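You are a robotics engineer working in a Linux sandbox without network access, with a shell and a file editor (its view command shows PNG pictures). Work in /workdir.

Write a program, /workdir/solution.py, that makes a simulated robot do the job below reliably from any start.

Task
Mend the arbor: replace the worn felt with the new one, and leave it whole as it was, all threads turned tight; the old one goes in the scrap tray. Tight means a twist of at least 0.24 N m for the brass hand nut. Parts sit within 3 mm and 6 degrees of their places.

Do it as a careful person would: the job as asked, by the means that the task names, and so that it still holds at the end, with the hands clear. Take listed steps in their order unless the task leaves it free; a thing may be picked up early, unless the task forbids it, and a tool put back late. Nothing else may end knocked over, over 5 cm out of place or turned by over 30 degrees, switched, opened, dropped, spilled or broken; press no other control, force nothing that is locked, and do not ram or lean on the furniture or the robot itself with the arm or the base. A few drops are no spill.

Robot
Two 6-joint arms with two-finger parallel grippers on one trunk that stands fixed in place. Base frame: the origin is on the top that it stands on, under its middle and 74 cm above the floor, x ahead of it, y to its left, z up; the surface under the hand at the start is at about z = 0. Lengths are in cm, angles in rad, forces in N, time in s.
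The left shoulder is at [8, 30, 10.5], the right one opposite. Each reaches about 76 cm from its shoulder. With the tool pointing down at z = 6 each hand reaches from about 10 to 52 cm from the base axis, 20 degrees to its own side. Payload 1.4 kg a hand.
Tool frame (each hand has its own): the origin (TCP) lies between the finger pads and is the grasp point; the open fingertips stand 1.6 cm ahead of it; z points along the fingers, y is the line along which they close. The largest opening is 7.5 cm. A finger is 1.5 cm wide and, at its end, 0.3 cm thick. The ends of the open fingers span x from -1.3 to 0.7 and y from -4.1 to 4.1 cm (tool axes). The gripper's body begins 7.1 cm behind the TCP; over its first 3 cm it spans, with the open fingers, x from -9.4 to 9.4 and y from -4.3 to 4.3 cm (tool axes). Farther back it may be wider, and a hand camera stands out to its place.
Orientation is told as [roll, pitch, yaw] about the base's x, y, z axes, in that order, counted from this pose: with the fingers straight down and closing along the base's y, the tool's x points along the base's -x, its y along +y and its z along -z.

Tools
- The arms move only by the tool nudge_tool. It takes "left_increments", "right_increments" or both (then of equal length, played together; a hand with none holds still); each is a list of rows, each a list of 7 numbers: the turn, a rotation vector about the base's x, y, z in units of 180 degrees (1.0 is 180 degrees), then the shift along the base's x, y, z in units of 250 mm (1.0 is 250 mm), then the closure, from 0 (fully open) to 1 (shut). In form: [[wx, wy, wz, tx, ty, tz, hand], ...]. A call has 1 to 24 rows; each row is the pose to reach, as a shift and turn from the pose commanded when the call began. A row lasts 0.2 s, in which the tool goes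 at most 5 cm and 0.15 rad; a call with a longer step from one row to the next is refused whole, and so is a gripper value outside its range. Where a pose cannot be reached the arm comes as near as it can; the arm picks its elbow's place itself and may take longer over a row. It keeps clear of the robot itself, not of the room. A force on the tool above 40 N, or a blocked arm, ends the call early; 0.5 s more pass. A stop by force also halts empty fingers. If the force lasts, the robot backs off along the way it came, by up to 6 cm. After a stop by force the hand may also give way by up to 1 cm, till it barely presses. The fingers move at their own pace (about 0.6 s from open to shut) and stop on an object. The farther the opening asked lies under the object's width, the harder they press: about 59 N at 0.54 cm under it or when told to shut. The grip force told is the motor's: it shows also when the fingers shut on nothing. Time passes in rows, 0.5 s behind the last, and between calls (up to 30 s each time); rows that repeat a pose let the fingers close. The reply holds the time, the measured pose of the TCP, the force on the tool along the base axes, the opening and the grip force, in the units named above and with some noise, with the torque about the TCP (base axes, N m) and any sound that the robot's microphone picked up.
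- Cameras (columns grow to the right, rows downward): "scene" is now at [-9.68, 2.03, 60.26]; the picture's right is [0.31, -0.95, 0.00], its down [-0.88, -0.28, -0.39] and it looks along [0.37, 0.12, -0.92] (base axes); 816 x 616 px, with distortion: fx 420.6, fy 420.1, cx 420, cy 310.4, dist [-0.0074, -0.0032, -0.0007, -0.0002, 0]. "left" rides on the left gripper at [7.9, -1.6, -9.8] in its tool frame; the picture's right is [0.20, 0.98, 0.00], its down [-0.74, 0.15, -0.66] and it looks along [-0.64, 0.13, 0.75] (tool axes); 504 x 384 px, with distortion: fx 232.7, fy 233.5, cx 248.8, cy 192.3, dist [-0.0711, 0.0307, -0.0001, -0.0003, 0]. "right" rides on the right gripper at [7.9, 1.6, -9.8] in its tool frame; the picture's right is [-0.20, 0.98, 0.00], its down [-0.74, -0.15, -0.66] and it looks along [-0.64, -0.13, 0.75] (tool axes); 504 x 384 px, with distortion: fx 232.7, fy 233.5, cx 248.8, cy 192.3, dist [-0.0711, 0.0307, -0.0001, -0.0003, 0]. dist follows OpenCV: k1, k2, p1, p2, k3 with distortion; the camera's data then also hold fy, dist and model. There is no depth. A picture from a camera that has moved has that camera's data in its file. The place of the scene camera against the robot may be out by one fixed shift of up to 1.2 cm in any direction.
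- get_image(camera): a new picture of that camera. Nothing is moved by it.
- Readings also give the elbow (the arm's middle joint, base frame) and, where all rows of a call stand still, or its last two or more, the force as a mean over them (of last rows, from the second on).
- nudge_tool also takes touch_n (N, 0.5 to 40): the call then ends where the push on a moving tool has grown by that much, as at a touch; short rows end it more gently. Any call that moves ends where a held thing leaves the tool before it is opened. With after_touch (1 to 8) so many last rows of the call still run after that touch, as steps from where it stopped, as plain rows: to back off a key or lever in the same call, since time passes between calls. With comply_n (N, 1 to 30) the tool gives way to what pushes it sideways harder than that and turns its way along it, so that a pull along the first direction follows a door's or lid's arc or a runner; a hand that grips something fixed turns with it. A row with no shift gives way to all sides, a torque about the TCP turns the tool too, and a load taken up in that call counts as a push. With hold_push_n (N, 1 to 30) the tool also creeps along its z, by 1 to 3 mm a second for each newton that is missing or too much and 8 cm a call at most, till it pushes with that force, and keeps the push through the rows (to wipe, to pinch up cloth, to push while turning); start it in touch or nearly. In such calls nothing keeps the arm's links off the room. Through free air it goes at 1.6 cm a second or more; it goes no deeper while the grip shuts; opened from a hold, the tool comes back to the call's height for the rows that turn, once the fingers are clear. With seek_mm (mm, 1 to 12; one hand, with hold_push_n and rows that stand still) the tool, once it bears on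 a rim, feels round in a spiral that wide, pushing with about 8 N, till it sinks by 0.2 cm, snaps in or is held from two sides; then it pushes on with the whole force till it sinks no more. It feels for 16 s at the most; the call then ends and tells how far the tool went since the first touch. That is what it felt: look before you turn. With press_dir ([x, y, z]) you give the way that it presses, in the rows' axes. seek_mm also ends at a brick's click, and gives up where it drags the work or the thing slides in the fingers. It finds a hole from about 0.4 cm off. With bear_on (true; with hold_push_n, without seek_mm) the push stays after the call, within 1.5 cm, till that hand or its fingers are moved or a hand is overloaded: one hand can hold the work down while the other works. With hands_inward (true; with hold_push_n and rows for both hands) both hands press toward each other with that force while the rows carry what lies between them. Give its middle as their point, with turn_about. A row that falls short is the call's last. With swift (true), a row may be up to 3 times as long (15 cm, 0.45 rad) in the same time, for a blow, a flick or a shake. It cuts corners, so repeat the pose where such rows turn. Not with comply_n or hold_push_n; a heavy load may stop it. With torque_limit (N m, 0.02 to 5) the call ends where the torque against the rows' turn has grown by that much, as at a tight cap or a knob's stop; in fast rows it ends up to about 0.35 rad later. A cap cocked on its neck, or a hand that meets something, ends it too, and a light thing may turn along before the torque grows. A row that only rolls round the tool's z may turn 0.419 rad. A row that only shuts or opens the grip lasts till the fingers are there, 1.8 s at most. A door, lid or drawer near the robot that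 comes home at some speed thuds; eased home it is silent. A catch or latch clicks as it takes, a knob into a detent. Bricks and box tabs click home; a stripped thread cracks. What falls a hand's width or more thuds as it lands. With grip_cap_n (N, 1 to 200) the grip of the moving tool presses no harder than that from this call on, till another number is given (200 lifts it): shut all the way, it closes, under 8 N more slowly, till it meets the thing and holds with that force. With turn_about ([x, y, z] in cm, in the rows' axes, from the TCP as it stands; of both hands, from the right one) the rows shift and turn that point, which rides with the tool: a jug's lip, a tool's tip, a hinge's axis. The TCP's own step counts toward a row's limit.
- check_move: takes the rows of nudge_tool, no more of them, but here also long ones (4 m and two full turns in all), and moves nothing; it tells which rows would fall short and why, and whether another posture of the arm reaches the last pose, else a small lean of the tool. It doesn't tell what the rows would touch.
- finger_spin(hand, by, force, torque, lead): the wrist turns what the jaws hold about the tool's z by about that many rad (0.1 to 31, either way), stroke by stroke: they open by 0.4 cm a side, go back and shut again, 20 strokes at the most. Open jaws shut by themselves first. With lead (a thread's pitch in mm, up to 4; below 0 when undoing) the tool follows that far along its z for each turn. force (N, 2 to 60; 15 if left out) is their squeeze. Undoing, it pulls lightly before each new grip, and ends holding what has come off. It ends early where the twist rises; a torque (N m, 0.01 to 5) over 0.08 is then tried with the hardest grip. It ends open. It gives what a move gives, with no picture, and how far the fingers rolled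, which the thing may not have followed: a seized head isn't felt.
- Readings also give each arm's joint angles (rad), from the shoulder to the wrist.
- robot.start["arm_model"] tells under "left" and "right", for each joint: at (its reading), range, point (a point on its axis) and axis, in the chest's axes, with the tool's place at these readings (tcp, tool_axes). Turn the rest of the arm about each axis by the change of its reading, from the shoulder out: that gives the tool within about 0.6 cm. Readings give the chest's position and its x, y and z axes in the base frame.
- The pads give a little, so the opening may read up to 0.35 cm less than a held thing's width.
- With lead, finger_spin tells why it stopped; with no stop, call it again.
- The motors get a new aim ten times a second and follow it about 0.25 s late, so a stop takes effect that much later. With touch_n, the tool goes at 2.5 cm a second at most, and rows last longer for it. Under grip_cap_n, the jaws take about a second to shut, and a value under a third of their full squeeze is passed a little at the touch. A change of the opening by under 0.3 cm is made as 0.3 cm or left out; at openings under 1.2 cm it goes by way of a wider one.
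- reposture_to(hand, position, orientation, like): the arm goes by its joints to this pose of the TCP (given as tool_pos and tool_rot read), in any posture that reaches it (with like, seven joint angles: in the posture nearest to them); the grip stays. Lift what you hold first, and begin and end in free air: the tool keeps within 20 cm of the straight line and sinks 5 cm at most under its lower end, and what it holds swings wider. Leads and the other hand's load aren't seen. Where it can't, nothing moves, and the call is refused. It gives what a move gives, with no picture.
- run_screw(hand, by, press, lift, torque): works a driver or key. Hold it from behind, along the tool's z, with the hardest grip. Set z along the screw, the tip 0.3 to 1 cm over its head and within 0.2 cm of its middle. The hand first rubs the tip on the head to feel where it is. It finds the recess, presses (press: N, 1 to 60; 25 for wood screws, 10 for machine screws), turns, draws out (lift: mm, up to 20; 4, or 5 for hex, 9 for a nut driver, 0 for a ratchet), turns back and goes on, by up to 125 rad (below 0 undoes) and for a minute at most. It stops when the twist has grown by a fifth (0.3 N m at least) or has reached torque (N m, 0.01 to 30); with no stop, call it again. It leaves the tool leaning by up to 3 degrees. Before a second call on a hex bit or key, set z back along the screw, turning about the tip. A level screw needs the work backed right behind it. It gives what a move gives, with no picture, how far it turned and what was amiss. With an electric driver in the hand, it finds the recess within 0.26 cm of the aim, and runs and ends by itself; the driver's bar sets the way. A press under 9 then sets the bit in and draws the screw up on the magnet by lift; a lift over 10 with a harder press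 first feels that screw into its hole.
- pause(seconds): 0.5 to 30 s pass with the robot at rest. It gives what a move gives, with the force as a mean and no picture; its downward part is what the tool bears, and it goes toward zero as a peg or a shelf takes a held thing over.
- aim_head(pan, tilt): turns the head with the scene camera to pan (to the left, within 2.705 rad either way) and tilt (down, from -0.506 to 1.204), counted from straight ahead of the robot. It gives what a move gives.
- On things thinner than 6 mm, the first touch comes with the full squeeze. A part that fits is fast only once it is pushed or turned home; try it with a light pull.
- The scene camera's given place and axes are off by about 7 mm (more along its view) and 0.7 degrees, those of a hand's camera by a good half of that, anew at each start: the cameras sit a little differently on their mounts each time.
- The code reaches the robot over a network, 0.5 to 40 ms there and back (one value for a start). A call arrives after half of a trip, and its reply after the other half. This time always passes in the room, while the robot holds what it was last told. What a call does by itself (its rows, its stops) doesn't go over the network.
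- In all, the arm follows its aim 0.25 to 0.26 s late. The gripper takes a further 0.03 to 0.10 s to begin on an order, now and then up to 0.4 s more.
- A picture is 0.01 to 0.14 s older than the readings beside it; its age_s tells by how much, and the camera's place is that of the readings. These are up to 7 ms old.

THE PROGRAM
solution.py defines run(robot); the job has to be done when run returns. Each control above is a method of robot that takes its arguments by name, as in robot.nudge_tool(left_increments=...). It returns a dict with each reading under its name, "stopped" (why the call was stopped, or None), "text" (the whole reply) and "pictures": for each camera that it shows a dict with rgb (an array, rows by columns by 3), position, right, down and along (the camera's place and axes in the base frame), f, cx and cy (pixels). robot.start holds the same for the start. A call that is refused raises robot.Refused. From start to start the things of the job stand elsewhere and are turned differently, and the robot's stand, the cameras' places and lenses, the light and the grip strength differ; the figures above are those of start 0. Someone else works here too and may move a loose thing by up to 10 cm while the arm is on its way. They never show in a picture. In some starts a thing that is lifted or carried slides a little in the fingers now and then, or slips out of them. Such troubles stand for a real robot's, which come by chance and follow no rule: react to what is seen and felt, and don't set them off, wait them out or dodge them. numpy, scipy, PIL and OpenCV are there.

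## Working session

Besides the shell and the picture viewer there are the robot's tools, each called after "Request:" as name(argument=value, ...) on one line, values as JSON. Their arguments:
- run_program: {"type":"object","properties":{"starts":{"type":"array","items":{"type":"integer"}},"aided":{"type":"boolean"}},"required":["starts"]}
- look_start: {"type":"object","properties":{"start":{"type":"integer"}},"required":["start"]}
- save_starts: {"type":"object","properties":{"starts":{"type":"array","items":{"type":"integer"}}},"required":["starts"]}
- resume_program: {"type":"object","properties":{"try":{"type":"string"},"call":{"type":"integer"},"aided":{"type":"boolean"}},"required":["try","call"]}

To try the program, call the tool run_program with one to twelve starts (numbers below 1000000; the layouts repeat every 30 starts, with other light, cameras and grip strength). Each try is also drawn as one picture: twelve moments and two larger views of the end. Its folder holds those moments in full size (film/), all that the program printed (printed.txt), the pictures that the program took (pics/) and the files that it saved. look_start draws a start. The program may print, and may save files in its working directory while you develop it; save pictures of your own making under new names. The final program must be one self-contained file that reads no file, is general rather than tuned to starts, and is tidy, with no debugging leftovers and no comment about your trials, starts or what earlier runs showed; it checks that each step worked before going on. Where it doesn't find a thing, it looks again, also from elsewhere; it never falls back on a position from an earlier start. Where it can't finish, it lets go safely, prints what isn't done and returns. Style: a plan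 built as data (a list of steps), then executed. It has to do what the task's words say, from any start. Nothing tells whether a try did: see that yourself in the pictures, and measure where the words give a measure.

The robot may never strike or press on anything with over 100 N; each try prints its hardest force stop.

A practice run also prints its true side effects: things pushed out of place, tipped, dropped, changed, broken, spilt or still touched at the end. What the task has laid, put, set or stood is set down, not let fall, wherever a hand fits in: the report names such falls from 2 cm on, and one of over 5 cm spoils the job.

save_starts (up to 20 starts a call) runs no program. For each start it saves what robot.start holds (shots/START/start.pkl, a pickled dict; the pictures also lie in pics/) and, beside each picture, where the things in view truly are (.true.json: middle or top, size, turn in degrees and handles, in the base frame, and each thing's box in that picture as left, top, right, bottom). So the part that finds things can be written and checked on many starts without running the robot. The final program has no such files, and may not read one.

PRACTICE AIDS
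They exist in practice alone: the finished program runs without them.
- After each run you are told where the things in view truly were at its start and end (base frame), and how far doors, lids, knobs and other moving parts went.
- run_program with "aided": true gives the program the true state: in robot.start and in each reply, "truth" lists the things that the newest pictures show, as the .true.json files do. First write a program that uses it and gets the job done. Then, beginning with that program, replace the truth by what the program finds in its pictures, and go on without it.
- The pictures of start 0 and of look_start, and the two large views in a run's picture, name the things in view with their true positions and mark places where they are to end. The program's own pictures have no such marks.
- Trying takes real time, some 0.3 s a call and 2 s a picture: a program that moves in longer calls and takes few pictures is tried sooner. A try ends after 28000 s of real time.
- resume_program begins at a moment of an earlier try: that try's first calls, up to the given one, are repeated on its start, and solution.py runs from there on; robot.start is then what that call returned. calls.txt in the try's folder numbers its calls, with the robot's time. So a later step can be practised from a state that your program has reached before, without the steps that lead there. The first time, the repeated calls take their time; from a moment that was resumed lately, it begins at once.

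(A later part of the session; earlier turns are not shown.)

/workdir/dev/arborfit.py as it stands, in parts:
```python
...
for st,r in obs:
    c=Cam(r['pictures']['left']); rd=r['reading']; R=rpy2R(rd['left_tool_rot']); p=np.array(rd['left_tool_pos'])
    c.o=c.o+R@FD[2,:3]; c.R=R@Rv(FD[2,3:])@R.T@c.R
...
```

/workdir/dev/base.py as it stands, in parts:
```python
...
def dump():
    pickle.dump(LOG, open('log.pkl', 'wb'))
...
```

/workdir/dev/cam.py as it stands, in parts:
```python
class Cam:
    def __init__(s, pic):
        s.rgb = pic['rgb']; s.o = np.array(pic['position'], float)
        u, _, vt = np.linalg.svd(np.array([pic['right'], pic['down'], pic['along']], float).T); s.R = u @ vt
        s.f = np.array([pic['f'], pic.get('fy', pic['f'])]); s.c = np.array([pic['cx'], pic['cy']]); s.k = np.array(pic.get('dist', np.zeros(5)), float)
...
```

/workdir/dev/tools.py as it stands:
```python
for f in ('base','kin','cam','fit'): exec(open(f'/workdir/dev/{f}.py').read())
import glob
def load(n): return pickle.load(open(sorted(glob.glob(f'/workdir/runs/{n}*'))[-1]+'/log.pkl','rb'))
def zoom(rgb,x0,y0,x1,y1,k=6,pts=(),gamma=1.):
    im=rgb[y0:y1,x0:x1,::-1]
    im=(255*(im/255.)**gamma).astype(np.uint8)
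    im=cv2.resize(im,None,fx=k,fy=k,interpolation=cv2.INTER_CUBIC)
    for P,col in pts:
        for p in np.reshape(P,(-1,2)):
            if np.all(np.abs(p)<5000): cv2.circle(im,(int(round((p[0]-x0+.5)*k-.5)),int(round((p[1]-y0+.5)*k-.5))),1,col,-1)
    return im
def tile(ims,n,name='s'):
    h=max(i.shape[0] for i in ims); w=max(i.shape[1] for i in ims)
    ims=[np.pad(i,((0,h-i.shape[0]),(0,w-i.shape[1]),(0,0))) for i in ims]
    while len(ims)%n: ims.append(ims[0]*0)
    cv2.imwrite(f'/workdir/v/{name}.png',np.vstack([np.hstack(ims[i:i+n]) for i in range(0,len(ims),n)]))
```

Request:
run_program(starts=[1,3,6,11,15,27], aided=true)

```text
start 1: the program ran to its end; ended at 55 s after 71 calls; force stops 0; side effects: none; picture: runs/009_start1/film.png
truly, at the start (base frame, cm): new felt middle [16.3, 22.6, 1.3], turned 7.0 degrees; steel flange middle [19.0, 7.0, 11.5], turned -90.0 degrees; brass hand nut middle [19.0, 7.0, 12.9], turned -90.0 degrees; worn felt middle [19.0, 7.0, 9.7], turned -90.0 degrees; tray top [15.0, -10.0, 0.4], turned -90.0 degrees; dial gauge middle [23.0, 50.0, 6.2], turned -90.0 degrees; gauge holder middle [23.0, 50.0, 2.4], turned -90.0 degrees; leaflet middle [43.0, -1.9, 13.3], turned -83.0 degrees; scrap tray middle [15.0, -10.0, 1.5], turned -90.0 degrees; black clamp knob middle [9.0, 45.0, 1.1], turned 90.0 degrees; leaflet middle [41.9, 68.0, 13.3], turned -90.0 degrees; blue gauge arm middle [10.4, 53.0, 1.2], turned -86.0 degrees; granite gauge stand middle [18.0, 68.0, 9.1], turned -90.0 degrees
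truly, at the end (base frame, cm): new felt middle [16.3, 22.6, 1.3], turned 7.0 degrees; steel flange middle [19.0, 7.0, 11.5], turned -90.0 degrees; brass hand nut middle [19.0, 7.0, 12.9], turned -90.0 degrees; worn felt middle [19.0, 7.0, 9.7], turned -90.0 degrees; tray top [15.0, -10.0, 0.4], turned -90.0 degrees; scrap tray middle [15.0, -10.0, 1.5], turned -90.0 degrees; leaflet middle [43.0, -1.9, 13.3], turned -83.0 degrees; black clamp knob middle [9.0, 45.0, 1.1], turned 90.0 degrees
0 [0.   0.03 0.03 0.15 0.15 0.1  0.06 0.06]
1 [0.07 0.14 0.14 0.14 0.14 0.14 0.14 0.1 ]
2 [0.   0.17 0.17 0.22 0.22 0.21 0.21 0.16]
{'stopped': None, 'text': 'left hand would fall short: row 1, 2 (row 1: joint 4 at its end (1 is at the shoulder); short by 1.2 cm and 0.0 rad; no clear posture reaches the last pose from here; it does with the tool turned by [0.14, 0.506, 0.0] rad about the base axes)', 'left hand would fall short': 'row 1, 2 (row 1: joint 4 at its end (1 is at the shoulder); short by 1.2 cm and 0.0 rad; no clear posture reaches the last pose from here; it does with the tool turned by [0.14, 0.506, 0.0] rad about the base axes)', 'pictures': {}}
{'stopped': None, 'text': 'every row is in reach', 'every row is in reach': '', 'pictures': {}}

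start 3: the program ran to its end; ended at 56 s after 71 calls; force stops 0; side effects: none; picture: runs/009_start3/film.png
truly, at the start (base frame, cm): new felt middle [13.0, 14.7, 1.3], turned 17.0 degrees; steel flange middle [19.0, 7.0, 11.5], turned -90.0 degrees; brass hand nut middle [19.0, 7.0, 12.9], turned -90.0 degrees; worn felt middle [19.0, 7.0, 9.7], turned -90.0 degrees; tray top [15.0, -10.0, 0.4], turned -90.0 degrees; gauge holder middle [23.0, 50.0, 2.4], turned -90.0 degrees; black clamp knob middle [9.0, 45.0, 1.1], turned 90.0 degrees; leaflet middle [45.7, 3.1, 13.3], turned -90.0 degrees; blue gauge arm middle [10.4, 53.0, 1.2], turned -86.0 degrees; scrap tray middle [15.0, -10.0, 1.5], turned -90.0 degrees; leaflet middle [41.9, 68.0, 13.3], turned -90.0 degrees; granite gauge stand middle [18.0, 68.0, 9.1], turned -90.0 degrees
truly, at the end (base frame, cm): new felt middle [13.0, 14.7, 1.3], turned 17.0 degrees; steel flange middle [19.0, 7.0, 11.4], turned -90.0 degrees; brass hand nut middle [19.0, 7.0, 12.9], turned -93.0 degrees; worn felt middle [19.0, 7.0, 9.7], turned -90.0 degrees; tray top [15.0, -10.0, 0.4], turned -90.0 degrees; scrap tray middle [15.0, -10.0, 1.5], turned -90.0 degrees; leaflet middle [45.7, 3.1, 13.3], turned -90.0 degrees; black clamp knob middle [9.0, 45.0, 1.1], turned 90.0 degrees
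0 [0.09 0.15 0.17 0.25 0.24 0.2  0.21 0.19]
1 [0.   0.09 0.14 0.2  0.18 0.16 0.12 0.06]
2 [0.01 0.09 0.18 0.19 0.19 0.16 0.12 0.11]
{'stopped': None, 'text': 'left hand would fall short: row 1, 2 (row 1: joint 4 at its end (1 is at the shoulder); short by 1.2 cm and 0.0 rad; no clear posture reaches the last pose from here; it does with the tool turned by [0.14, 0.506, 0.0] rad about the base axes)', 'left hand would fall short': 'row 1, 2 (row 1: joint 4 at its end (1 is at the shoulder); short by 1.2 cm and 0.0 rad; no clear posture reaches the last pose from here; it does with the tool turned by [0.14, 0.506, 0.0] rad about the base axes)', 'pictures': {}}
{'stopped': None, 'text': 'every row is in reach', 'every row is in reach': '', 'pictures': {}}

start 6: the program ran to its end; ended at 55 s after 71 calls; force stops 0; side effects: none; picture: runs/009_start6/film.png
truly, at the start (base frame, cm): new felt middle [26.2, 25.4, 1.3], turned -79.0 degrees; steel flange middle [19.0, 7.0, 11.5], turned -90.0 degrees; brass hand nut middle [19.0, 7.0, 12.9], turned -90.0 degrees; worn felt middle [19.0, 7.0, 9.7], turned -90.0 degrees; tray top [15.0, -10.0, 0.4], turned -90.0 degrees; gauge holder middle [23.0, 50.0, 2.4], turned -90.0 degrees; black clamp knob middle [9.0, 45.0, 1.1], turned 90.0 degrees; leaflet middle [45.1, 4.1, 13.3], turned -86.0 degrees; blue gauge arm middle [10.4, 53.0, 1.2], turned -86.0 degrees; scrap tray middle [15.0, -10.0, 1.5], turned -90.0 degrees; leaflet middle [41.9, 68.0, 13.3], turned -90.0 degrees; granite gauge stand middle [18.0, 68.0, 9.1], turned -90.0 degrees
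truly, at the end (base frame, cm): new felt middle [26.2, 25.4, 1.3], turned -79.0 degrees; steel flange middle [19.0, 7.0, 11.5], turned -90.0 degrees; brass hand nut middle [19.0, 7.0, 12.9], turned -90.0 degrees; worn felt middle [19.0, 7.0, 9.7], turned -90.0 degrees; tray top [15.0, -10.0, 0.4], turned -90.0 degrees; scrap tray middle [15.0, -10.0, 1.5], turned -90.0 degrees; leaflet middle [45.1, 4.1, 13.3], turned -86.0 degrees; black clamp knob middle [9.0, 45.0, 1.1], turned 90.0 degrees; gauge holder middle [23.0, 50.0, 2.4], turned -90.0 degrees
0 [0.06 0.06 0.16 0.16 0.16 0.11 0.1  0.03]
1 [0.01 0.01 0.05 0.05 0.05 0.04 0.02 0.02]
2 [0.1  0.12 0.12 0.29 0.3  0.25 0.22 0.11]
{'stopped': None, 'text': 'left hand would fall short: row 1, 2 (row 1: joint 4 at its end (1 is at the shoulder); short by 1.2 cm and 0.0 rad; no clear posture reaches the last pose from here; it does with the tool turned by [0.14, 0.506, 0.0] rad about the base axes)', 'left hand would fall short': 'row 1, 2 (row 1: joint 4 at its end (1 is at the shoulder); short by 1.2 cm and 0.0 rad; no clear posture reaches the last pose from here; it does with the tool turned by [0.14, 0.506, 0.0] rad about the base axes)', 'pictures': {}}
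{'stopped': None, 'text': 'every row is in reach', 'every row is in reach': '', 'pictures': {}}

start 11: the program ran to its end; ended at 54 s after 71 calls; force stops 0; side effects: none; picture: runs/009_start11/film.png
truly, at the start (base frame, cm): new felt middle [18.7, 18.3, 1.3], turned 60.0 degrees; steel flange middle [19.0, 7.0, 11.5], turned -90.0 degrees; brass hand nut middle [19.0, 7.0, 12.9], turned -90.0 degrees; worn felt middle [19.0, 7.0, 9.7], turned -90.0 degrees; tray top [15.0, -10.0, 0.4], turned -90.0 degrees; leaflet middle [45.0, 14.6, 13.3], turned -82.0 degrees; gauge holder middle [23.0, 50.0, 2.4], turned -90.0 degrees; black clamp knob middle [9.0, 45.0, 1.1], turned 90.0 degrees; blue gauge arm middle [10.4, 53.0, 1.2], turned -86.0 degrees; scrap tray middle [15.0, -10.0, 1.5], turned -90.0 degrees; leaflet middle [41.9, 68.0, 13.3], turned -90.0 degrees; granite gauge stand middle [18.0, 68.0, 9.1], turned -90.0 degrees
truly, at the end (base frame, cm): new felt middle [18.7, 18.3, 1.3], turned 60.0 degrees; steel flange middle [19.0, 7.0, 11.5], turned -90.0 degrees; brass hand nut middle [19.0, 7.0, 12.9], turned -90.0 degrees; worn felt middle [19.0, 7.0, 9.7], turned -90.0 degrees; tray top [15.0, -10.0, 0.4], turned -90.0 degrees; scrap tray middle [15.0, -10.0, 1.5], turned -90.0 degrees; leaflet middle [45.0, 14.6, 13.3], turned -82.0 degrees; black clamp knob middle [9.0, 45.0, 1.1], turned 90.0 degrees; dial gauge middle [23.0, 50.0, 6.2], turned -90.0 degrees; gauge holder middle [23.0, 50.0, 2.4], turned -90.0 degrees
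0 [0.13 0.15 0.17 0.29 0.28 0.28 0.27 0.21]
1 [0.   0.03 0.11 0.27 0.27 0.27 0.16 0.16]
2 [0.15 0.15 0.15 0.27 0.27 0.25 0.2  0.07]
{'stopped': None, 'text': 'left hand would fall short: row 1, 2 (row 1: joint 4 at its end (1 is at the shoulder); short by 1.2 cm and 0.0 rad; no clear posture reaches the last pose from here; it does with the tool turned by [0.14, 0.506, 0.0] rad about the base axes)', 'left hand would fall short': 'row 1, 2 (row 1: joint 4 at its end (1 is at the shoulder); short by 1.2 cm and 0.0 rad; no clear posture reaches the last pose from here; it does with the tool turned by [0.14, 0.506, 0.0] rad about the base axes)', 'pictures': {}}
{'stopped': None, 'text': 'every row is in reach', 'every row is in reach': '', 'pictures': {}}

start 15: the program ran to its end; ended at 56 s after 71 calls; force stops 0; side effects: none; picture: runs/009_start15/film.png
truly, at the start (base frame, cm): new felt middle [24.6, 24.1, 1.3], turned 174.0 degrees; steel flange middle [19.0, 7.0, 11.5], turned -90.0 degrees; brass hand nut middle [19.0, 7.0, 12.9], turned -90.0 degrees; worn felt middle [19.0, 7.0, 9.7], turned -90.0 degrees; tray top [15.0, -10.0, 0.4], turned -90.0 degrees; leaflet middle [45.0, 10.8, 13.3], turned -98.0 degrees; gauge holder middle [23.0, 50.0, 2.4], turned -90.0 degrees; black clamp knob middle [9.0, 45.0, 1.1], turned 90.0 degrees; blue gauge arm middle [10.4, 53.0, 1.2], turned -86.0 degrees; scrap tray middle [15.0, -10.0, 1.5], turned -90.0 degrees; leaflet middle [41.9, 68.0, 13.3], turned -90.0 degrees; granite gauge stand middle [18.0, 68.0, 9.1], turned -90.0 degrees
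truly, at the end (base frame, cm): new felt middle [24.6, 24.1, 1.3], turned 174.0 degrees; steel flange middle [19.0, 7.0, 11.5], turned -90.0 degrees; brass hand nut middle [19.0, 7.0, 12.9], turned -90.0 degrees; worn felt middle [19.0, 7.0, 9.7], turned -90.0 degrees; tray top [15.0, -10.0, 0.4], turned -90.0 degrees; scrap tray middle [15.0, -10.0, 1.5], turned -90.0 degrees; leaflet middle [45.0, 10.8, 13.3], turned -98.0 degrees; black clamp knob middle [9.0, 45.0, 1.1], turned 90.0 degrees; gauge holder middle [23.0, 50.0, 2.4], turned -90.0 degrees
0 [0.13 0.26 0.23 0.38 0.38 0.34 0.34 0.3 ]
1 [0.02 0.11 0.13 0.23 0.19 0.19 0.19 0.17]
2 [0.01 0.14 0.28 0.28 0.27 0.25 0.11 0.11]
{'stopped': None, 'text': 'left hand would fall short: row 1, 2 (row 1: joint 4 at its end (1 is at the shoulder); short by 1.2 cm and 0.0 rad; no clear posture reaches the last pose from here; it does with the tool turned by [0.14, 0.506, 0.0] rad about the base axes)', 'left hand would fall short': 'row 1, 2 (row 1: joint 4 at its end (1 is at the shoulder); short by 1.2 cm and 0.0 rad; no clear posture reaches the last pose from here; it does with the tool turned by [0.14, 0.506, 0.0] rad about the base axes)', 'pictures': {}}
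{'stopped': None, 'text': 'every row is in reach', 'every row is in reach': '', 'pictures': {}}

start 27: the program ran to its end; ended at 54 s after 71 calls; force stops 0; side effects: none; picture: runs/009_start27/film.png
truly, at the start (base frame, cm): new felt middle [10.1, 12.6, 1.3], turned 11.0 degrees; steel flange middle [19.0, 7.0, 11.5], turned -90.0 degrees; brass hand nut middle [19.0, 7.0, 12.9], turned -90.0 degrees; worn felt middle [19.0, 7.0, 9.7], turned -90.0 degrees; tray top [15.0, -10.0, 0.4], turned -90.0 degrees; gauge holder middle [23.0, 50.0, 2.4], turned -90.0 degrees; leaflet middle [45.2, 5.1, 13.3], turned -89.0 degrees; black clamp knob middle [9.0, 45.0, 1.1], turned 90.0 degrees; scrap tray middle [15.0, -10.0, 1.5], turned -90.0 degrees; leaflet middle [41.9, 68.0, 13.3], turned -90.0 degrees
truly, at the end (base frame, cm): new felt middle [10.1, 12.6, 1.3], turned 11.0 degrees; steel flange middle [19.0, 7.0, 11.5], turned -90.0 degrees; brass hand nut middle [19.0, 7.0, 12.9], turned -90.0 degrees; worn felt middle [19.0, 7.0, 9.7], turned -90.0 degrees; tray top [15.0, -10.0, 0.4], turned -90.0 degrees; scrap tray middle [15.0, -10.0, 1.5], turned -90.0 degrees; leaflet middle [45.2, 5.1, 13.3], turned -89.0 degrees; black clamp knob middle [9.0, 45.0, 1.1], turned 90.0 degrees
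0 [-0.03  0.07  0.12  0.15  0.18  0.11  0.03  0.03]
1 [0.04 0.08 0.08 0.08 0.09 0.07 0.04 0.04]
2 [0.07 0.2  0.19 0.22 0.21 0.21 0.21 0.16]
{'stopped': None, 'text': 'left hand would fall short: row 1, 2 (row 1: joint 4 at its end (1 is at the shoulder); short by 1.2 cm and 0.0 rad; no clear posture reaches the last pose from here; it does with the tool turned by [0.14, 0.506, 0.0] rad about the base axes)', 'left hand would fall short': 'row 1, 2 (row 1: joint 4 at its end (1 is at the shoulder); short by 1.2 cm and 0.0 rad; no clear posture reaches the last pose from here; it does with the tool turned by [0.14, 0.506, 0.0] rad about the base axes)', 'pictures': {}}
{'stopped': None, 'text': 'every row is in reach', 'every row is in reach': '', 'pictures': {}}
```

```bash
mkdir -p /workdir/src; cd /workdir; cat > src/10_geometry.py <<'EOF'
"""Replace the worn felt on the polishing arbor. Lengths in cm, angles in rad, forces in N."""
from collections import namedtuple
from functools import cached_property

import cv2
import numpy as np
from scipy.spatial.transform import Rotation

# ---------------------------------------------------------------- shapes

Part = namedtuple('Part', 'name radius height wall hole seat')
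NUT = Part('brass hand nut', 1.81, 1.9, 1.3, 0.62, 12.0)
FLANGE = Part('steel flange', 2.12, 1.1, 1.1, 0.65, 10.9)
WORN_FELT = Part('worn felt', 2.9, 2.5, 2.45, 0.65, 8.4)
NEW_FELT = Part('new felt', 2.9, 2.5, 2.45, 0.63, 8.4)

PLATE = np.array([4.5, 5.5, 1.24])
BOLT_X, BOLT_Y, BOLT_RADIUS, BOLT_TOP = 3.3, 4.3, 0.68, 1.53
COLLAR_RADIUS, COLLAR_TOP = 2.25, 5.56
SPINDLE_RADIUS, SPINDLE_TOP = 0.58, 13.4
THREAD_PITCH = 0.175
TRAY = np.array([6.5, 6.0, 3.0])
TRAY_FLOOR = 0.4

OPENING = 7.5
FINGER_REACH = 1.6
FINGER_EDGE = np.array([[-4.39, 0.18, -2.66], [-0.66, -0.04, 1.36], [0.51, 0.01, 1.58],
                        [0.54, 0.28, 1.60], [0.59, 0.74, -1.19], [0.60, 2.51, -5.43]])
UP = np.array([0., 0., 1.])
TOOL_DOWN = np.diag([-1., 1., -1.])


class Pose(namedtuple('Pose', 'p R')):
    """A rigid placement: position p and axes R (columns)."""

    def __matmul__(self, other):
        return Pose(self.p + self.R @ other.p, self.R @ other.R)

    def __call__(self, points):
        return np.asarray(points, float) @ self.R.T + self.p

    @property
    def inverse(self):
        return Pose(-self.R.T @ self.p, self.R.T)

    def moved(self, shift, turn=(0, 0, 0), pivot=None):
        pivot = self.p if pivot is None else pivot
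        R = rotation(turn)
        return Pose(pivot + R @ (self.p - pivot) + shift, R @ self.R)

    def way_to(self, other):
        return other.p - self.p, Rotation.from_matrix(other.R @ self.R.T).as_rotvec()


def rotation(vector):
    return Rotation.from_rotvec(vector).as_matrix()


def square_up(matrix):
    u, _, vt = np.linalg.svd(matrix)
    return u @ vt


def upright(position, yaw=0.):
    return Pose(np.array(position, float), rotation(yaw * UP))


def pointing_down(position, yaw):
    return Pose(np.array(position, float), rotation(yaw * UP) @ TOOL_DOWN)


def heading(vector):
    return np.arctan2(vector[..., 1], vector[..., 0])


def wrap(angle):
    return (angle + np.pi) % (2 * np.pi) - np.pi


def line(a, b, n):
    a, b = np.array(a, float), np.array(b, float)
    share = (np.arange(n) + 0.5) / n
    return np.c_[a + share[:, None] * (b - a), np.tile((b - a) / np.linalg.norm(b - a), (n, 1))]


def circle(x, y, z, radius, n):
    angle = np.linspace(0, 2 * np.pi, n, endpoint=False)
    c, s, zero = np.cos(angle), np.sin(angle), np.zeros(n)
    return np.c_[x + radius * c, y + radius * s, z + zero, -s, c, zero]


def flanks(low, high, radius, eye, n):
    """The two lines along which an upright cylinder ends as seen from the eye."""
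    half = np.arccos(min(1, radius / np.hypot(*eye[:2])))
    ends = [radius * np.array([np.cos(a), np.sin(a)]) for a in heading(eye) + np.array([-half, half])]
    return np.vstack([line([*end, low], [*end, high], n) for end in ends])


def unhidden(edges, eye, solids):
    """The edge points (rows of place and direction) that no cylinder (x, y, low, high, radius) hides."""
    point = edges[:, :3]
    ray = eye - point
    ray[:, 2] = np.where(np.abs(ray[:, 2]) < 1e-6, 1e-6, ray[:, 2])
    seen = np.ones(len(point), bool)
    for x, y, low, high, radius in solids:
        ends = np.clip((np.array([[low + 0.04], [high - 0.04]]) - point[:, 2]) / ray[:, 2], 0, 1)
        first, last = ends.min(0), ends.max(0)
        off = point[:, :2] - [x, y]
        nearest = np.clip(-(off * ray[:, :2]).sum(1) / ((ray[:, :2] ** 2).sum(1) + 1e-9), first, last)
        seen &= (last == first) | (np.linalg.norm(off + nearest[:, None] * ray[:, :2], axis=1) > radius - 0.04)
    return edges[seen]


def part_shape(part, top, eye, hole=True):
    edges = [circle(0, 0, top, part.radius, 56), circle(0, 0, top - part.wall, part.radius, 40),
             flanks(top - part.wall, top, part.radius, eye, int(2 * part.wall))]
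    if hole:
        edges.append(circle(0, 0, top, part.hole, 16))
    return edges, [(0, 0, top - part.wall, top, part.radius)]


def part_outline(part):
    """Outline of a loose part about the middle of its top face."""
    def outline(eye):
        edges, solids = part_shape(part, 0, eye)
        return unhidden(np.vstack(edges), eye, solids)
    return outline


def arbor_outline(stack, low=0., high=np.inf):
    """Outline of the arbor about the foot of its axis; stack maps its parts to the heights of their tops."""
    def outline(eye):
        x, y, z = PLATE
        edges = [circle(0, 0, COLLAR_TOP, COLLAR_RADIUS, 40)]
        solids = [(0, 0, z, 3, 2.6), (0, 0, 3, COLLAR_TOP, COLLAR_RADIUS), (0, 0, COLLAR_TOP, 7.8, 1.3),
                  (0, 0, 7.8, NEW_FELT.seat, FLANGE.radius), (0, 0, NEW_FELT.seat, 13, SPINDLE_RADIUS)]
        for k in (-1, 1):
            edges += [line([k * x, 0.7 - y, z], [k * x, y - 0.7, z], 16), line([0.7 - x, k * y, z], [x - 0.7, k * y, z], 14)]
            for j in (-1, 1):
                edges += [circle(k * BOLT_X, j * BOLT_Y, top, BOLT_RADIUS, 12) for top in (z, BOLT_TOP)]
                solids.append((k * BOLT_X, j * BOLT_Y, z, BOLT_TOP, BOLT_RADIUS))
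        for part, top in stack.items():
            more_edges, more_solids = part_shape(part, top, eye, hole=part is NUT)
            edges += more_edges
            solids += more_solids
        if not stack:
            edges.append(circle(0, 0, NEW_FELT.seat, FLANGE.radius, 56))
        if NUT not in stack:
            bare = max([NEW_FELT.seat, *stack.values()])
            edges += [circle(0, 0, SPINDLE_TOP, 0.53, 16), flanks(bare, 13, SPINDLE_RADIUS, eye, 6)]
        edges = unhidden(np.vstack(edges), eye, solids)
        return edges[(edges[:, 2] >= low) & (edges[:, 2] <= high)]
    return outline


def finger_outline(gap):
    pieces = []
    for side in (-1, 1):
        corner = (FINGER_EDGE + [0, gap / 2, 0]) * [1, side, 1]
        pieces += [line(a, b, n) for a, b, n in zip(corner, corner[1:], (24, 5, 2, 12, 18))]
    return lambda eye: np.vstack(pieces)

EOF
cat > src/20_vision.py <<'EOF'

# ---------------------------------------------------------------- seeing

Fit = namedtuple('Fit', 'pose support count')


def camera_pose(picture):
    axes = np.array([picture['right'], picture['down'], picture['along']], float).T
    return Pose(np.array(picture['position'], float), square_up(axes))


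class View:
    """A picture with the place of its camera."""

    def __init__(self, picture, pose=None):
        self.rgb = np.ascontiguousarray(picture['rgb'])
        self.pose = camera_pose(picture) if pose is None else pose
        self.focal = np.array([picture['f'], picture.get('fy', picture['f'])], float)
        self.centre = np.array([picture['cx'], picture['cy']], float)
        self.dist = np.array(picture.get('dist', np.zeros(5)), float)
        self.open = np.zeros(self.rgb.shape[:2], np.uint8)
        self.open[3:-3, 3:-3] = 1

    def pixel(self, points):
        local = (np.asarray(points, float) - self.pose.p) @ self.pose.R
        x, y = (np.clip(local[..., i] / np.maximum(local[..., 2], 1e-3), -2.5, 2.5) for i in (0, 1))
        k1, k2, p1, p2, k3 = self.dist
        r2 = x * x + y * y
        scale = 1 + r2 * (k1 + r2 * (k2 + r2 * k3))
        return self.centre + self.focal * np.stack([x * scale + 2 * p1 * x * y + p2 * (r2 + 2 * x * x),
                                                    y * scale + p1 * (r2 + 2 * y * y) + 2 * p2 * x * y], -1)

    def sample(self, image, pixels):
        pixels = pixels.astype(np.float32)
        return cv2.remap(image, pixels[..., 0], pixels[..., 1], cv2.INTER_LINEAR)

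    def shows(self, pixels):
        u, v = np.moveaxis(np.round(pixels).astype(int), -1, 0)
        return self.open[np.clip(v, 0, self.open.shape[0] - 1), np.clip(u, 0, self.open.shape[1] - 1)] > 0

    def cover(self, points, margin=2, convex=True):
        """Leave out what the body with these corners hides."""
        corners = np.round(self.pixel(points)).astype(np.int32)
        corners = cv2.convexHull(corners) if convex else corners
        cv2.fillPoly(self.open, [corners], 0)
        cv2.polylines(self.open, [corners], True, 0, 2 * margin + 1)

    @cached_property
    def gradient(self):
        red, green, blue = cv2.split(cv2.GaussianBlur(self.rgb.astype(np.float32), (0, 0), 0.6))
        grey = (red + green + blue) / 3
        channels = np.dstack([grey, 1.5 * (red - green), 1.5 * (blue - (red + green) / 2)])
        level = 8 * (cv2.GaussianBlur(grey, (0, 0), 9) + 20)[..., None]
        return [cv2.Sobel(channels, cv2.CV_32F, dx, 1 - dx) / level for dx in (1, 0)]

    def edge_strength(self, pixels, normals):
        gx, gy = (self.sample(g, pixels) for g in self.gradient)
        nx, ny = normals.T[:, :, None, None].astype(np.float32)
        return np.maximum(np.linalg.norm(gx * nx + gy * ny, axis=2) - 0.7 * np.linalg.norm(gy * nx - gx * ny, axis=2), 0)

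    def trace(self, outline, pose):
        """The outline's visible points, with their pixels and normals in the picture."""
        edges = outline(pose.inverse(self.pose.p))
        points = pose(edges[:, :3])
        pixels = self.pixel(points)
        along = self.pixel(points + 0.01 * edges[:, 3:] @ pose.R.T) - pixels
        along /= np.linalg.norm(along, axis=1, keepdims=True) + 1e-12
        seen = self.shows(pixels)
        return points[seen], pixels[seen], np.c_[-along[:, 1], along[:, 0]][seen]

    def nearest_edges(self, pixels, normals, reach):
        """For each point: how far along its normal the likeliest edge lies, and how clear that edge is."""
        steps = np.arange(-reach, reach + 0.01, 0.5)
        across = pixels[:, None] + steps[None, :, None] * normals[:, None]
        aside = np.c_[-normals[:, 1], normals[:, 0]][:, None]
        edge = sum(self.edge_strength(across + k * aside, normals) for k in (-1, 0, 1)) / 3
        inner = edge[:, 1:-1]
        score = ((inner >= edge[:, :-2]) & (inner > edge[:, 2:])) * np.sqrt(inner) * np.exp(-1.4 * (steps[1:-1] / reach) ** 2)
        best, rows = score.argmax(1) + 1, np.arange(len(pixels))
        a, b, c = (edge[rows, best + k] for k in (-1, 0, 1))
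        offset = steps[best] + 0.25 * np.clip((a - c) / np.minimum(a - 2 * b + c, -1e-9), -1, 1)
        return offset, (score.max(1) > 0) * np.clip((b - 0.012) / 0.03, 0, 1)

    def slide(self, outline, pose, radius):
        """The shift of the outline in the picture that suits the edges best, and its score."""
        _, pixels, normals = self.trace(outline, pose)
        if len(pixels) < 12:
            return np.zeros(2), 0.
        span = np.arange(-radius, radius + 1.)
        shifts = np.stack(np.meshgrid(span, span), -1).reshape(-1, 2)
        score = np.minimum(self.edge_strength(pixels[:, None] + shifts, normals), 0.06).mean(0) / 0.06
        return shifts[score.argmax()], score.max()

    def slid(self, outline, pose, radius):
        shift, score = self.slide(outline, pose, radius)
        depth = self.pose.inverse(self.trace(outline, pose)[0].mean(0))[2] if score else 0.
        return pose.moved(self.pose.R[:, :2] @ (shift / self.focal * depth)), score

    def jacobian(self, points, pivot):
        """Change of the points' pixels with a shift and a turn about the pivot."""
        moves = [np.broadcast_to(axis, points.shape) for axis in np.eye(3)] + [np.cross(axis, points - pivot) for axis in np.eye(3)]
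        return np.stack([(self.pixel(points + 1e-4 * move) - self.pixel(points)) / 1e-4 for move in moves], -1)

    def fit(self, outline, expected, spread, start=None, pivot=None, reaches=(4, 3, 2, 2)):
        """Lay an outline on the picture's edges; spread is how far its shift and turn may be from the expected."""
        pivot = expected.p if pivot is None else pivot
        pose = expected if start is None else start
        prior = np.diag(1 / np.asarray(spread, float) ** 2)
        for reach in reaches:
            points, pixels, normals = self.trace(outline, pose)
            if len(points) < 12:
                return Fit(pose, 0., len(points))
            offset, clear = self.nearest_edges(pixels, normals, reach)
            hub = (pose @ expected.inverse)(pivot)
            astray = np.r_[hub - pivot, expected.way_to(pose)[1]]
            slope = np.einsum('ni,nij->nj', normals, self.jacobian(points, hub))
            step = np.zeros(6)
            for width in (reach, reach / 2, reach / 3, reach / 4):
                weighted = slope.T * clear / (1 + ((offset - slope @ step) / width) ** 2) ** 2
                step = np.linalg.solve(weighted @ slope + prior, weighted @ offset - prior @ astray)
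            pose = pose.moved(step[:3], step[3:], hub)
        return Fit(pose, float(np.mean((clear > 0.3) & (np.abs(offset - slope @ step) < 0.9))), len(points))


def spread(shift, tilt, yaw=None, height=None):
    return [shift, shift, shift if height is None else height, tilt, tilt, tilt if yaw is None else yaw]


def fit_arbor_afresh(view, stack, expected):
    """Find the arbor's plate and its top separately, then fit the whole."""
    plate, top = arbor_outline(stack, high=2), arbor_outline(stack, low=8)
    tries = [(view.slide(plate, pose, 26), pose) for pose in (expected.moved(0, turn * UP) for turn in np.linspace(-0.15, 0.15, 7))]
    (plate_shift, _), pose = max(tries, key=lambda found: found[0][1])
    hub = pose([0, 0, SPINDLE_TOP])
    slopes, shifts = [], []
    for outline, shift in ((plate, plate_shift), (top, view.slide(top, pose, 30)[0])):
        points = view.trace(outline, pose)[0][::6]
        slopes.append(view.jacobian(points, hub).reshape(-1, 6))
        shifts.append(np.tile(shift, len(points)))
    slope, shift = np.vstack(slopes), np.concatenate(shifts)
    loose = spread(1., 0.08)
    step = np.linalg.solve(slope.T @ slope / 9 + np.diag(1 / np.square(loose)), slope.T @ shift / 9)
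    return view.fit(arbor_outline(stack), pose, loose, pose.moved(step[:3], step[3:], hub), hub, (6, 5, 4, 3, 2, 2))


def cover_hand(view, tool, gap):
    for side in (-1, 1):
        corner = np.vstack([FINGER_EDGE, [[0.6, 2.7, -7], [-8, 0, -7]]])
        view.cover(tool((corner + [0, gap / 2, 0]) * [1, side, 1]), convex=False)
    view.cover(tool([[x, y, z] for x in (-9, 1) for y in (-6.4, 6.4) for z in (-6.2, -9)]))


def cover_part(view, part, pose):
    view.cover(pose(np.vstack([circle(0, 0, z, part.radius, 24)[:, :3] for z in (0, -part.wall)])))

EOF
cat > dev/t2.py <<'EOF'
import sys,glob,pickle,json,time
for f in sorted(glob.glob('/workdir/src/[1-8]*.py')): exec(open(f).read())
np.set_printoptions(precision=2, suppress=True, linewidth=170)
def load(n): return pickle.load(open(sorted(glob.glob(f'/workdir/runs/{n}*'))[-1]+'/log.pkl','rb'))
src=open('/workdir/dev/tools.py').read(); exec(src[src.index('def zoom'):])
def read_pose(r,side='left'): return Pose(np.array(r[side+'_tool_pos']),Rotation.from_euler('xyz',r[side+'_tool_rot']).as_matrix()@TOOL_DOWN)
EOF
cat > dev/sweep.py <<'EOF'
exec(open('dev/t2.py').read())
out={}
for s in (1,3,6,11,15,27):
    L=load(f'009_start{s}' if s not in(1,) else '009_start1/../009_start1') if s!=1 else pickle.load(open('runs/009_start1/log.pkl','rb'))
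    st=L[0][1]; given=read_pose(st).inverse@camera_pose(st['pictures']['left'])
    pics=[r for t,r in L if t=='arbor']
    ms=[]
    for pic in [st['pictures']['left']]+[r['pictures']['left'] for r in pics[:9:2]]:
        v=View(pic,given); I=upright([0,0,0]); o=finger_outline(7.5)
        f=v.fit(o,I,spread(.4,.006),v.slid(o,I,16)[0],given.p,(6,4,3,2,2)); ms.append(f.pose.inverse@given)
        print(s,'mount',ms[-1].p-given.p,np.degrees(given.way_to(ms[-1])[1]),round(f.support,2))
    mount=Pose(np.median([m.p for m in ms],0),square_up(sum(m.R for m in ms)))
    stack={WORN_FELT:10.9,FLANGE:12.,NUT:13.9}; out[s]=(st,[])
    for r in pics:
        pic=r['pictures']['left']; tool=camera_pose(pic)@given.inverse
        v=View(pic,tool@mount); cover_hand(v,tool,7.5); A=upright([19,7,0]); t=time.time()
        f=fit_arbor_afresh(v,stack,A); true=A@f.pose.inverse@tool; d,w=tool.way_to(true)
        if s in(3,): print('  ',tool.p,round(np.degrees(r['reading']['left_tool_rot'][2])),d,np.degrees(w),round(f.support,2),f.count,round(time.time()-t,1))
        out[s][1].append((tuple(tool),tuple(true),f.support,f.count,r['reading']['left_joint angles'],r['reading']['left_force']))
    out[s]=({k:v for k,v in st.items() if k!='pictures'},out[s][1])
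pickle.dump(out,open('dev/sweep.pkl','wb'))
EOF
python3 dev/sweep.py
```

```text
1 mount [-0.54 -0.11 -0.07] [ 0.23 -0.26 -0.19] 0.54
1 mount [-0.3  -0.26 -0.4 ] [ 0.21 -0.28 -0.1 ] 0.43
1 mount [-0.5  -0.13 -0.1 ] [ 0.19 -0.23 -0.13] 0.46
1 mount [-0.44  0.49 -0.39] [-0.07 -0.13 -0.04] 0.57
1 mount [-0.55 -0.07  0.01] [ 0.22 -0.31 -0.11] 0.57
1 mount [-0.33 -0.24 -0.37] [ 0.26 -0.3  -0.13] 0.43
3 mount [-0.01  0.03  0.06] [-0.21 -0.03  0.04] 0.98
3 mount [-0.    0.04  0.05] [-0.15 -0.07  0.02] 0.93
3 mount [-0.02  0.04  0.06] [-0.15  0.05  0.02] 0.95
3 mount [-0.    0.04  0.05] [-0.15 -0.06  0.05] 0.93
3 mount [-0.02  0.04  0.08] [-0.21 -0.03  0.02] 0.98
3 mount [-0.    0.04  0.04] [-0.15 -0.06  0.03] 0.97
   [18.99  7.01 16.93] -60 [-0.92 -1.01 -0.06] [-2.47 -0.97  2.74] 0.87 337 0.2
   [18.99  7.14 16.79] -114 [-1.12 -0.98 -0.03] [-2.52 -1.07  2.94] 0.87 310 0.2
   [19.    7.08 16.83] -163 [-1.15 -0.91  0.11] [-2.76 -0.95  2.69] 0.89 321 0.2
   [18.8   7.21 16.81] -115 [-1.27 -1.01 -0.04] [-2.5  -1.07  2.52] 0.88 310 0.2
   [18.86  7.07 16.74] -60 [-1.02 -1.06 -0.09] [-2.48 -0.95  2.41] 0.89 336 0.2
   [19.02  6.88 16.72] -6 [-0.86 -1.    0.11] [-2.54 -1.49  2.29] 0.87 342 0.2
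   [19.18  7.01 16.73] 43 [-0.77 -0.93  0.28] [-2.7  -1.8   2.21] 0.86 337 0.2
   [19.    7.05 16.78] -6 [-0.74 -0.94  0.1 ] [-2.56 -1.55  2.65] 0.87 340 0.2
   [18.9   7.05 16.78] -60 [-0.91 -1.   -0.06] [-2.47 -0.98  2.73] 0.88 335 0.2
   [18.86  7.03 13.45] -60 [-0.95 -0.95 -0.08] [-2.47 -1.09  2.64] 0.86 317 0.2
   [18.85  7.16 16.83] -60 [-0.94 -1.02 -0.07] [-2.45 -1.    2.51] 0.88 337 0.2
   [15.05 11.94 16.69] -60 [-1.04 -1.01 -0.07] [-2.58 -1.13  2.65] 0.88 351 0.2
   [22.79 13.99 16.64] -40 [-0.72 -0.87  0.04] [-1.98 -2.23  2.28] 0.88 309 0.2
   [22.06 15.84  9.02] -40 [-0.62 -0.76  0.04] [-2.32 -2.41  2.59] 0.68 209 0.2
   [21.96 16.13 16.79] -40 [-0.62 -0.92  0.03] [-2.03 -2.3   2.58] 0.83 298 0.2
   [16.88  0.15 15.02] -69 [-0.97 -0.89  0.35] [-2.51  0.56  2.09] 0.38 290 0.1
   [15.89 -3.93 12.51] -69 [-0.63 -0.77  0.79] [-3.22  3.01  2.89] 0.53 156 0.1
   [15.89 -3.96  8.03] -69 [-0.54 -0.13  2.3 ] [-3.31 12.12 -2.63] 0.28 121 0.1
   [15.95 -3.89 12.43] -69 [0.98 0.1  1.51] [-7.27  8.11  5.81] 0.25 166 0.1
   [16.95 -0.06 14.83] -69 [-0.68 -0.83  0.77] [-2.84  2.77  1.6 ] 0.38 266 0.2
   [19.09  4.82 16.7 ] -69 [-1.11 -1.04 -0.09] [-2.56 -0.93  2.49] 0.84 295 0.2
6 mount [-0.69 -0.04  0.68] [0.12 0.22 0.19] 0.97
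6 mount [-0.69 -0.04  0.66] [0.16 0.18 0.14] 0.9
6 mount [-0.7  -0.05  0.69] [0.14 0.26 0.14] 0.95
6 mount [-0.69 -0.04  0.68] [0.15 0.18 0.14] 0.93
6 mount [-0.15  0.09 -0.1 ] [-0.05 -0.02  0.12] 0.52
6 mount [-0.69 -0.04  0.66] [0.17 0.19 0.15] 0.92
11 mount [-0.21 -0.07  0.63] [ 0.02 -0.06  0.03] 0.93
11 mount [-0.22 -0.07  0.63] [-0.   -0.04  0.03] 0.89
11 mount [-0.22 -0.08  0.63] [ 0.   -0.02 -0.01] 0.98
11 mount [-0.22 -0.08  0.63] [-0.01 -0.05  0.03] 0.94
11 mount [-0.21 -0.08  0.64] [ 0.   -0.06  0.02] 0.98
11 mount [-0.22 -0.07  0.62] [ 0.   -0.01  0.03] 0.91
15 mount [ 0.16 -0.44  0.49] [ 0.03 -0.08  0.07] 0.96
15 mount [ 0.17 -0.42  0.49] [ 0.13 -0.14  0.08] 0.93
15 mount [ 0.16 -0.43  0.49] [ 0.08 -0.05  0.09] 0.98
15 mount [ 0.17 -0.41  0.48] [ 0.17 -0.07  0.1 ] 0.92
15 mount [ 0.16 -0.43  0.51] [ 0.04 -0.09  0.08] 0.98
15 mount [ 0.17 -0.42  0.49] [ 0.14 -0.08  0.1 ] 0.93
27 mount [-0.39  0.36 -0.08] [-0.29 -0.24  0.15] 0.97
27 mount [-0.4   0.35 -0.08] [-0.28 -0.18  0.1 ] 0.96
27 mount [-0.39  0.35 -0.08] [-0.31 -0.21  0.12] 0.95
27 mount [-0.39  0.34 -0.09] [-0.3  -0.22  0.09] 0.95
27 mount [-0.39  0.35 -0.07] [-0.3  -0.24  0.13] 0.98
27 mount [-0.39  0.35 -0.09] [-0.27 -0.23  0.11] 0.95
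```

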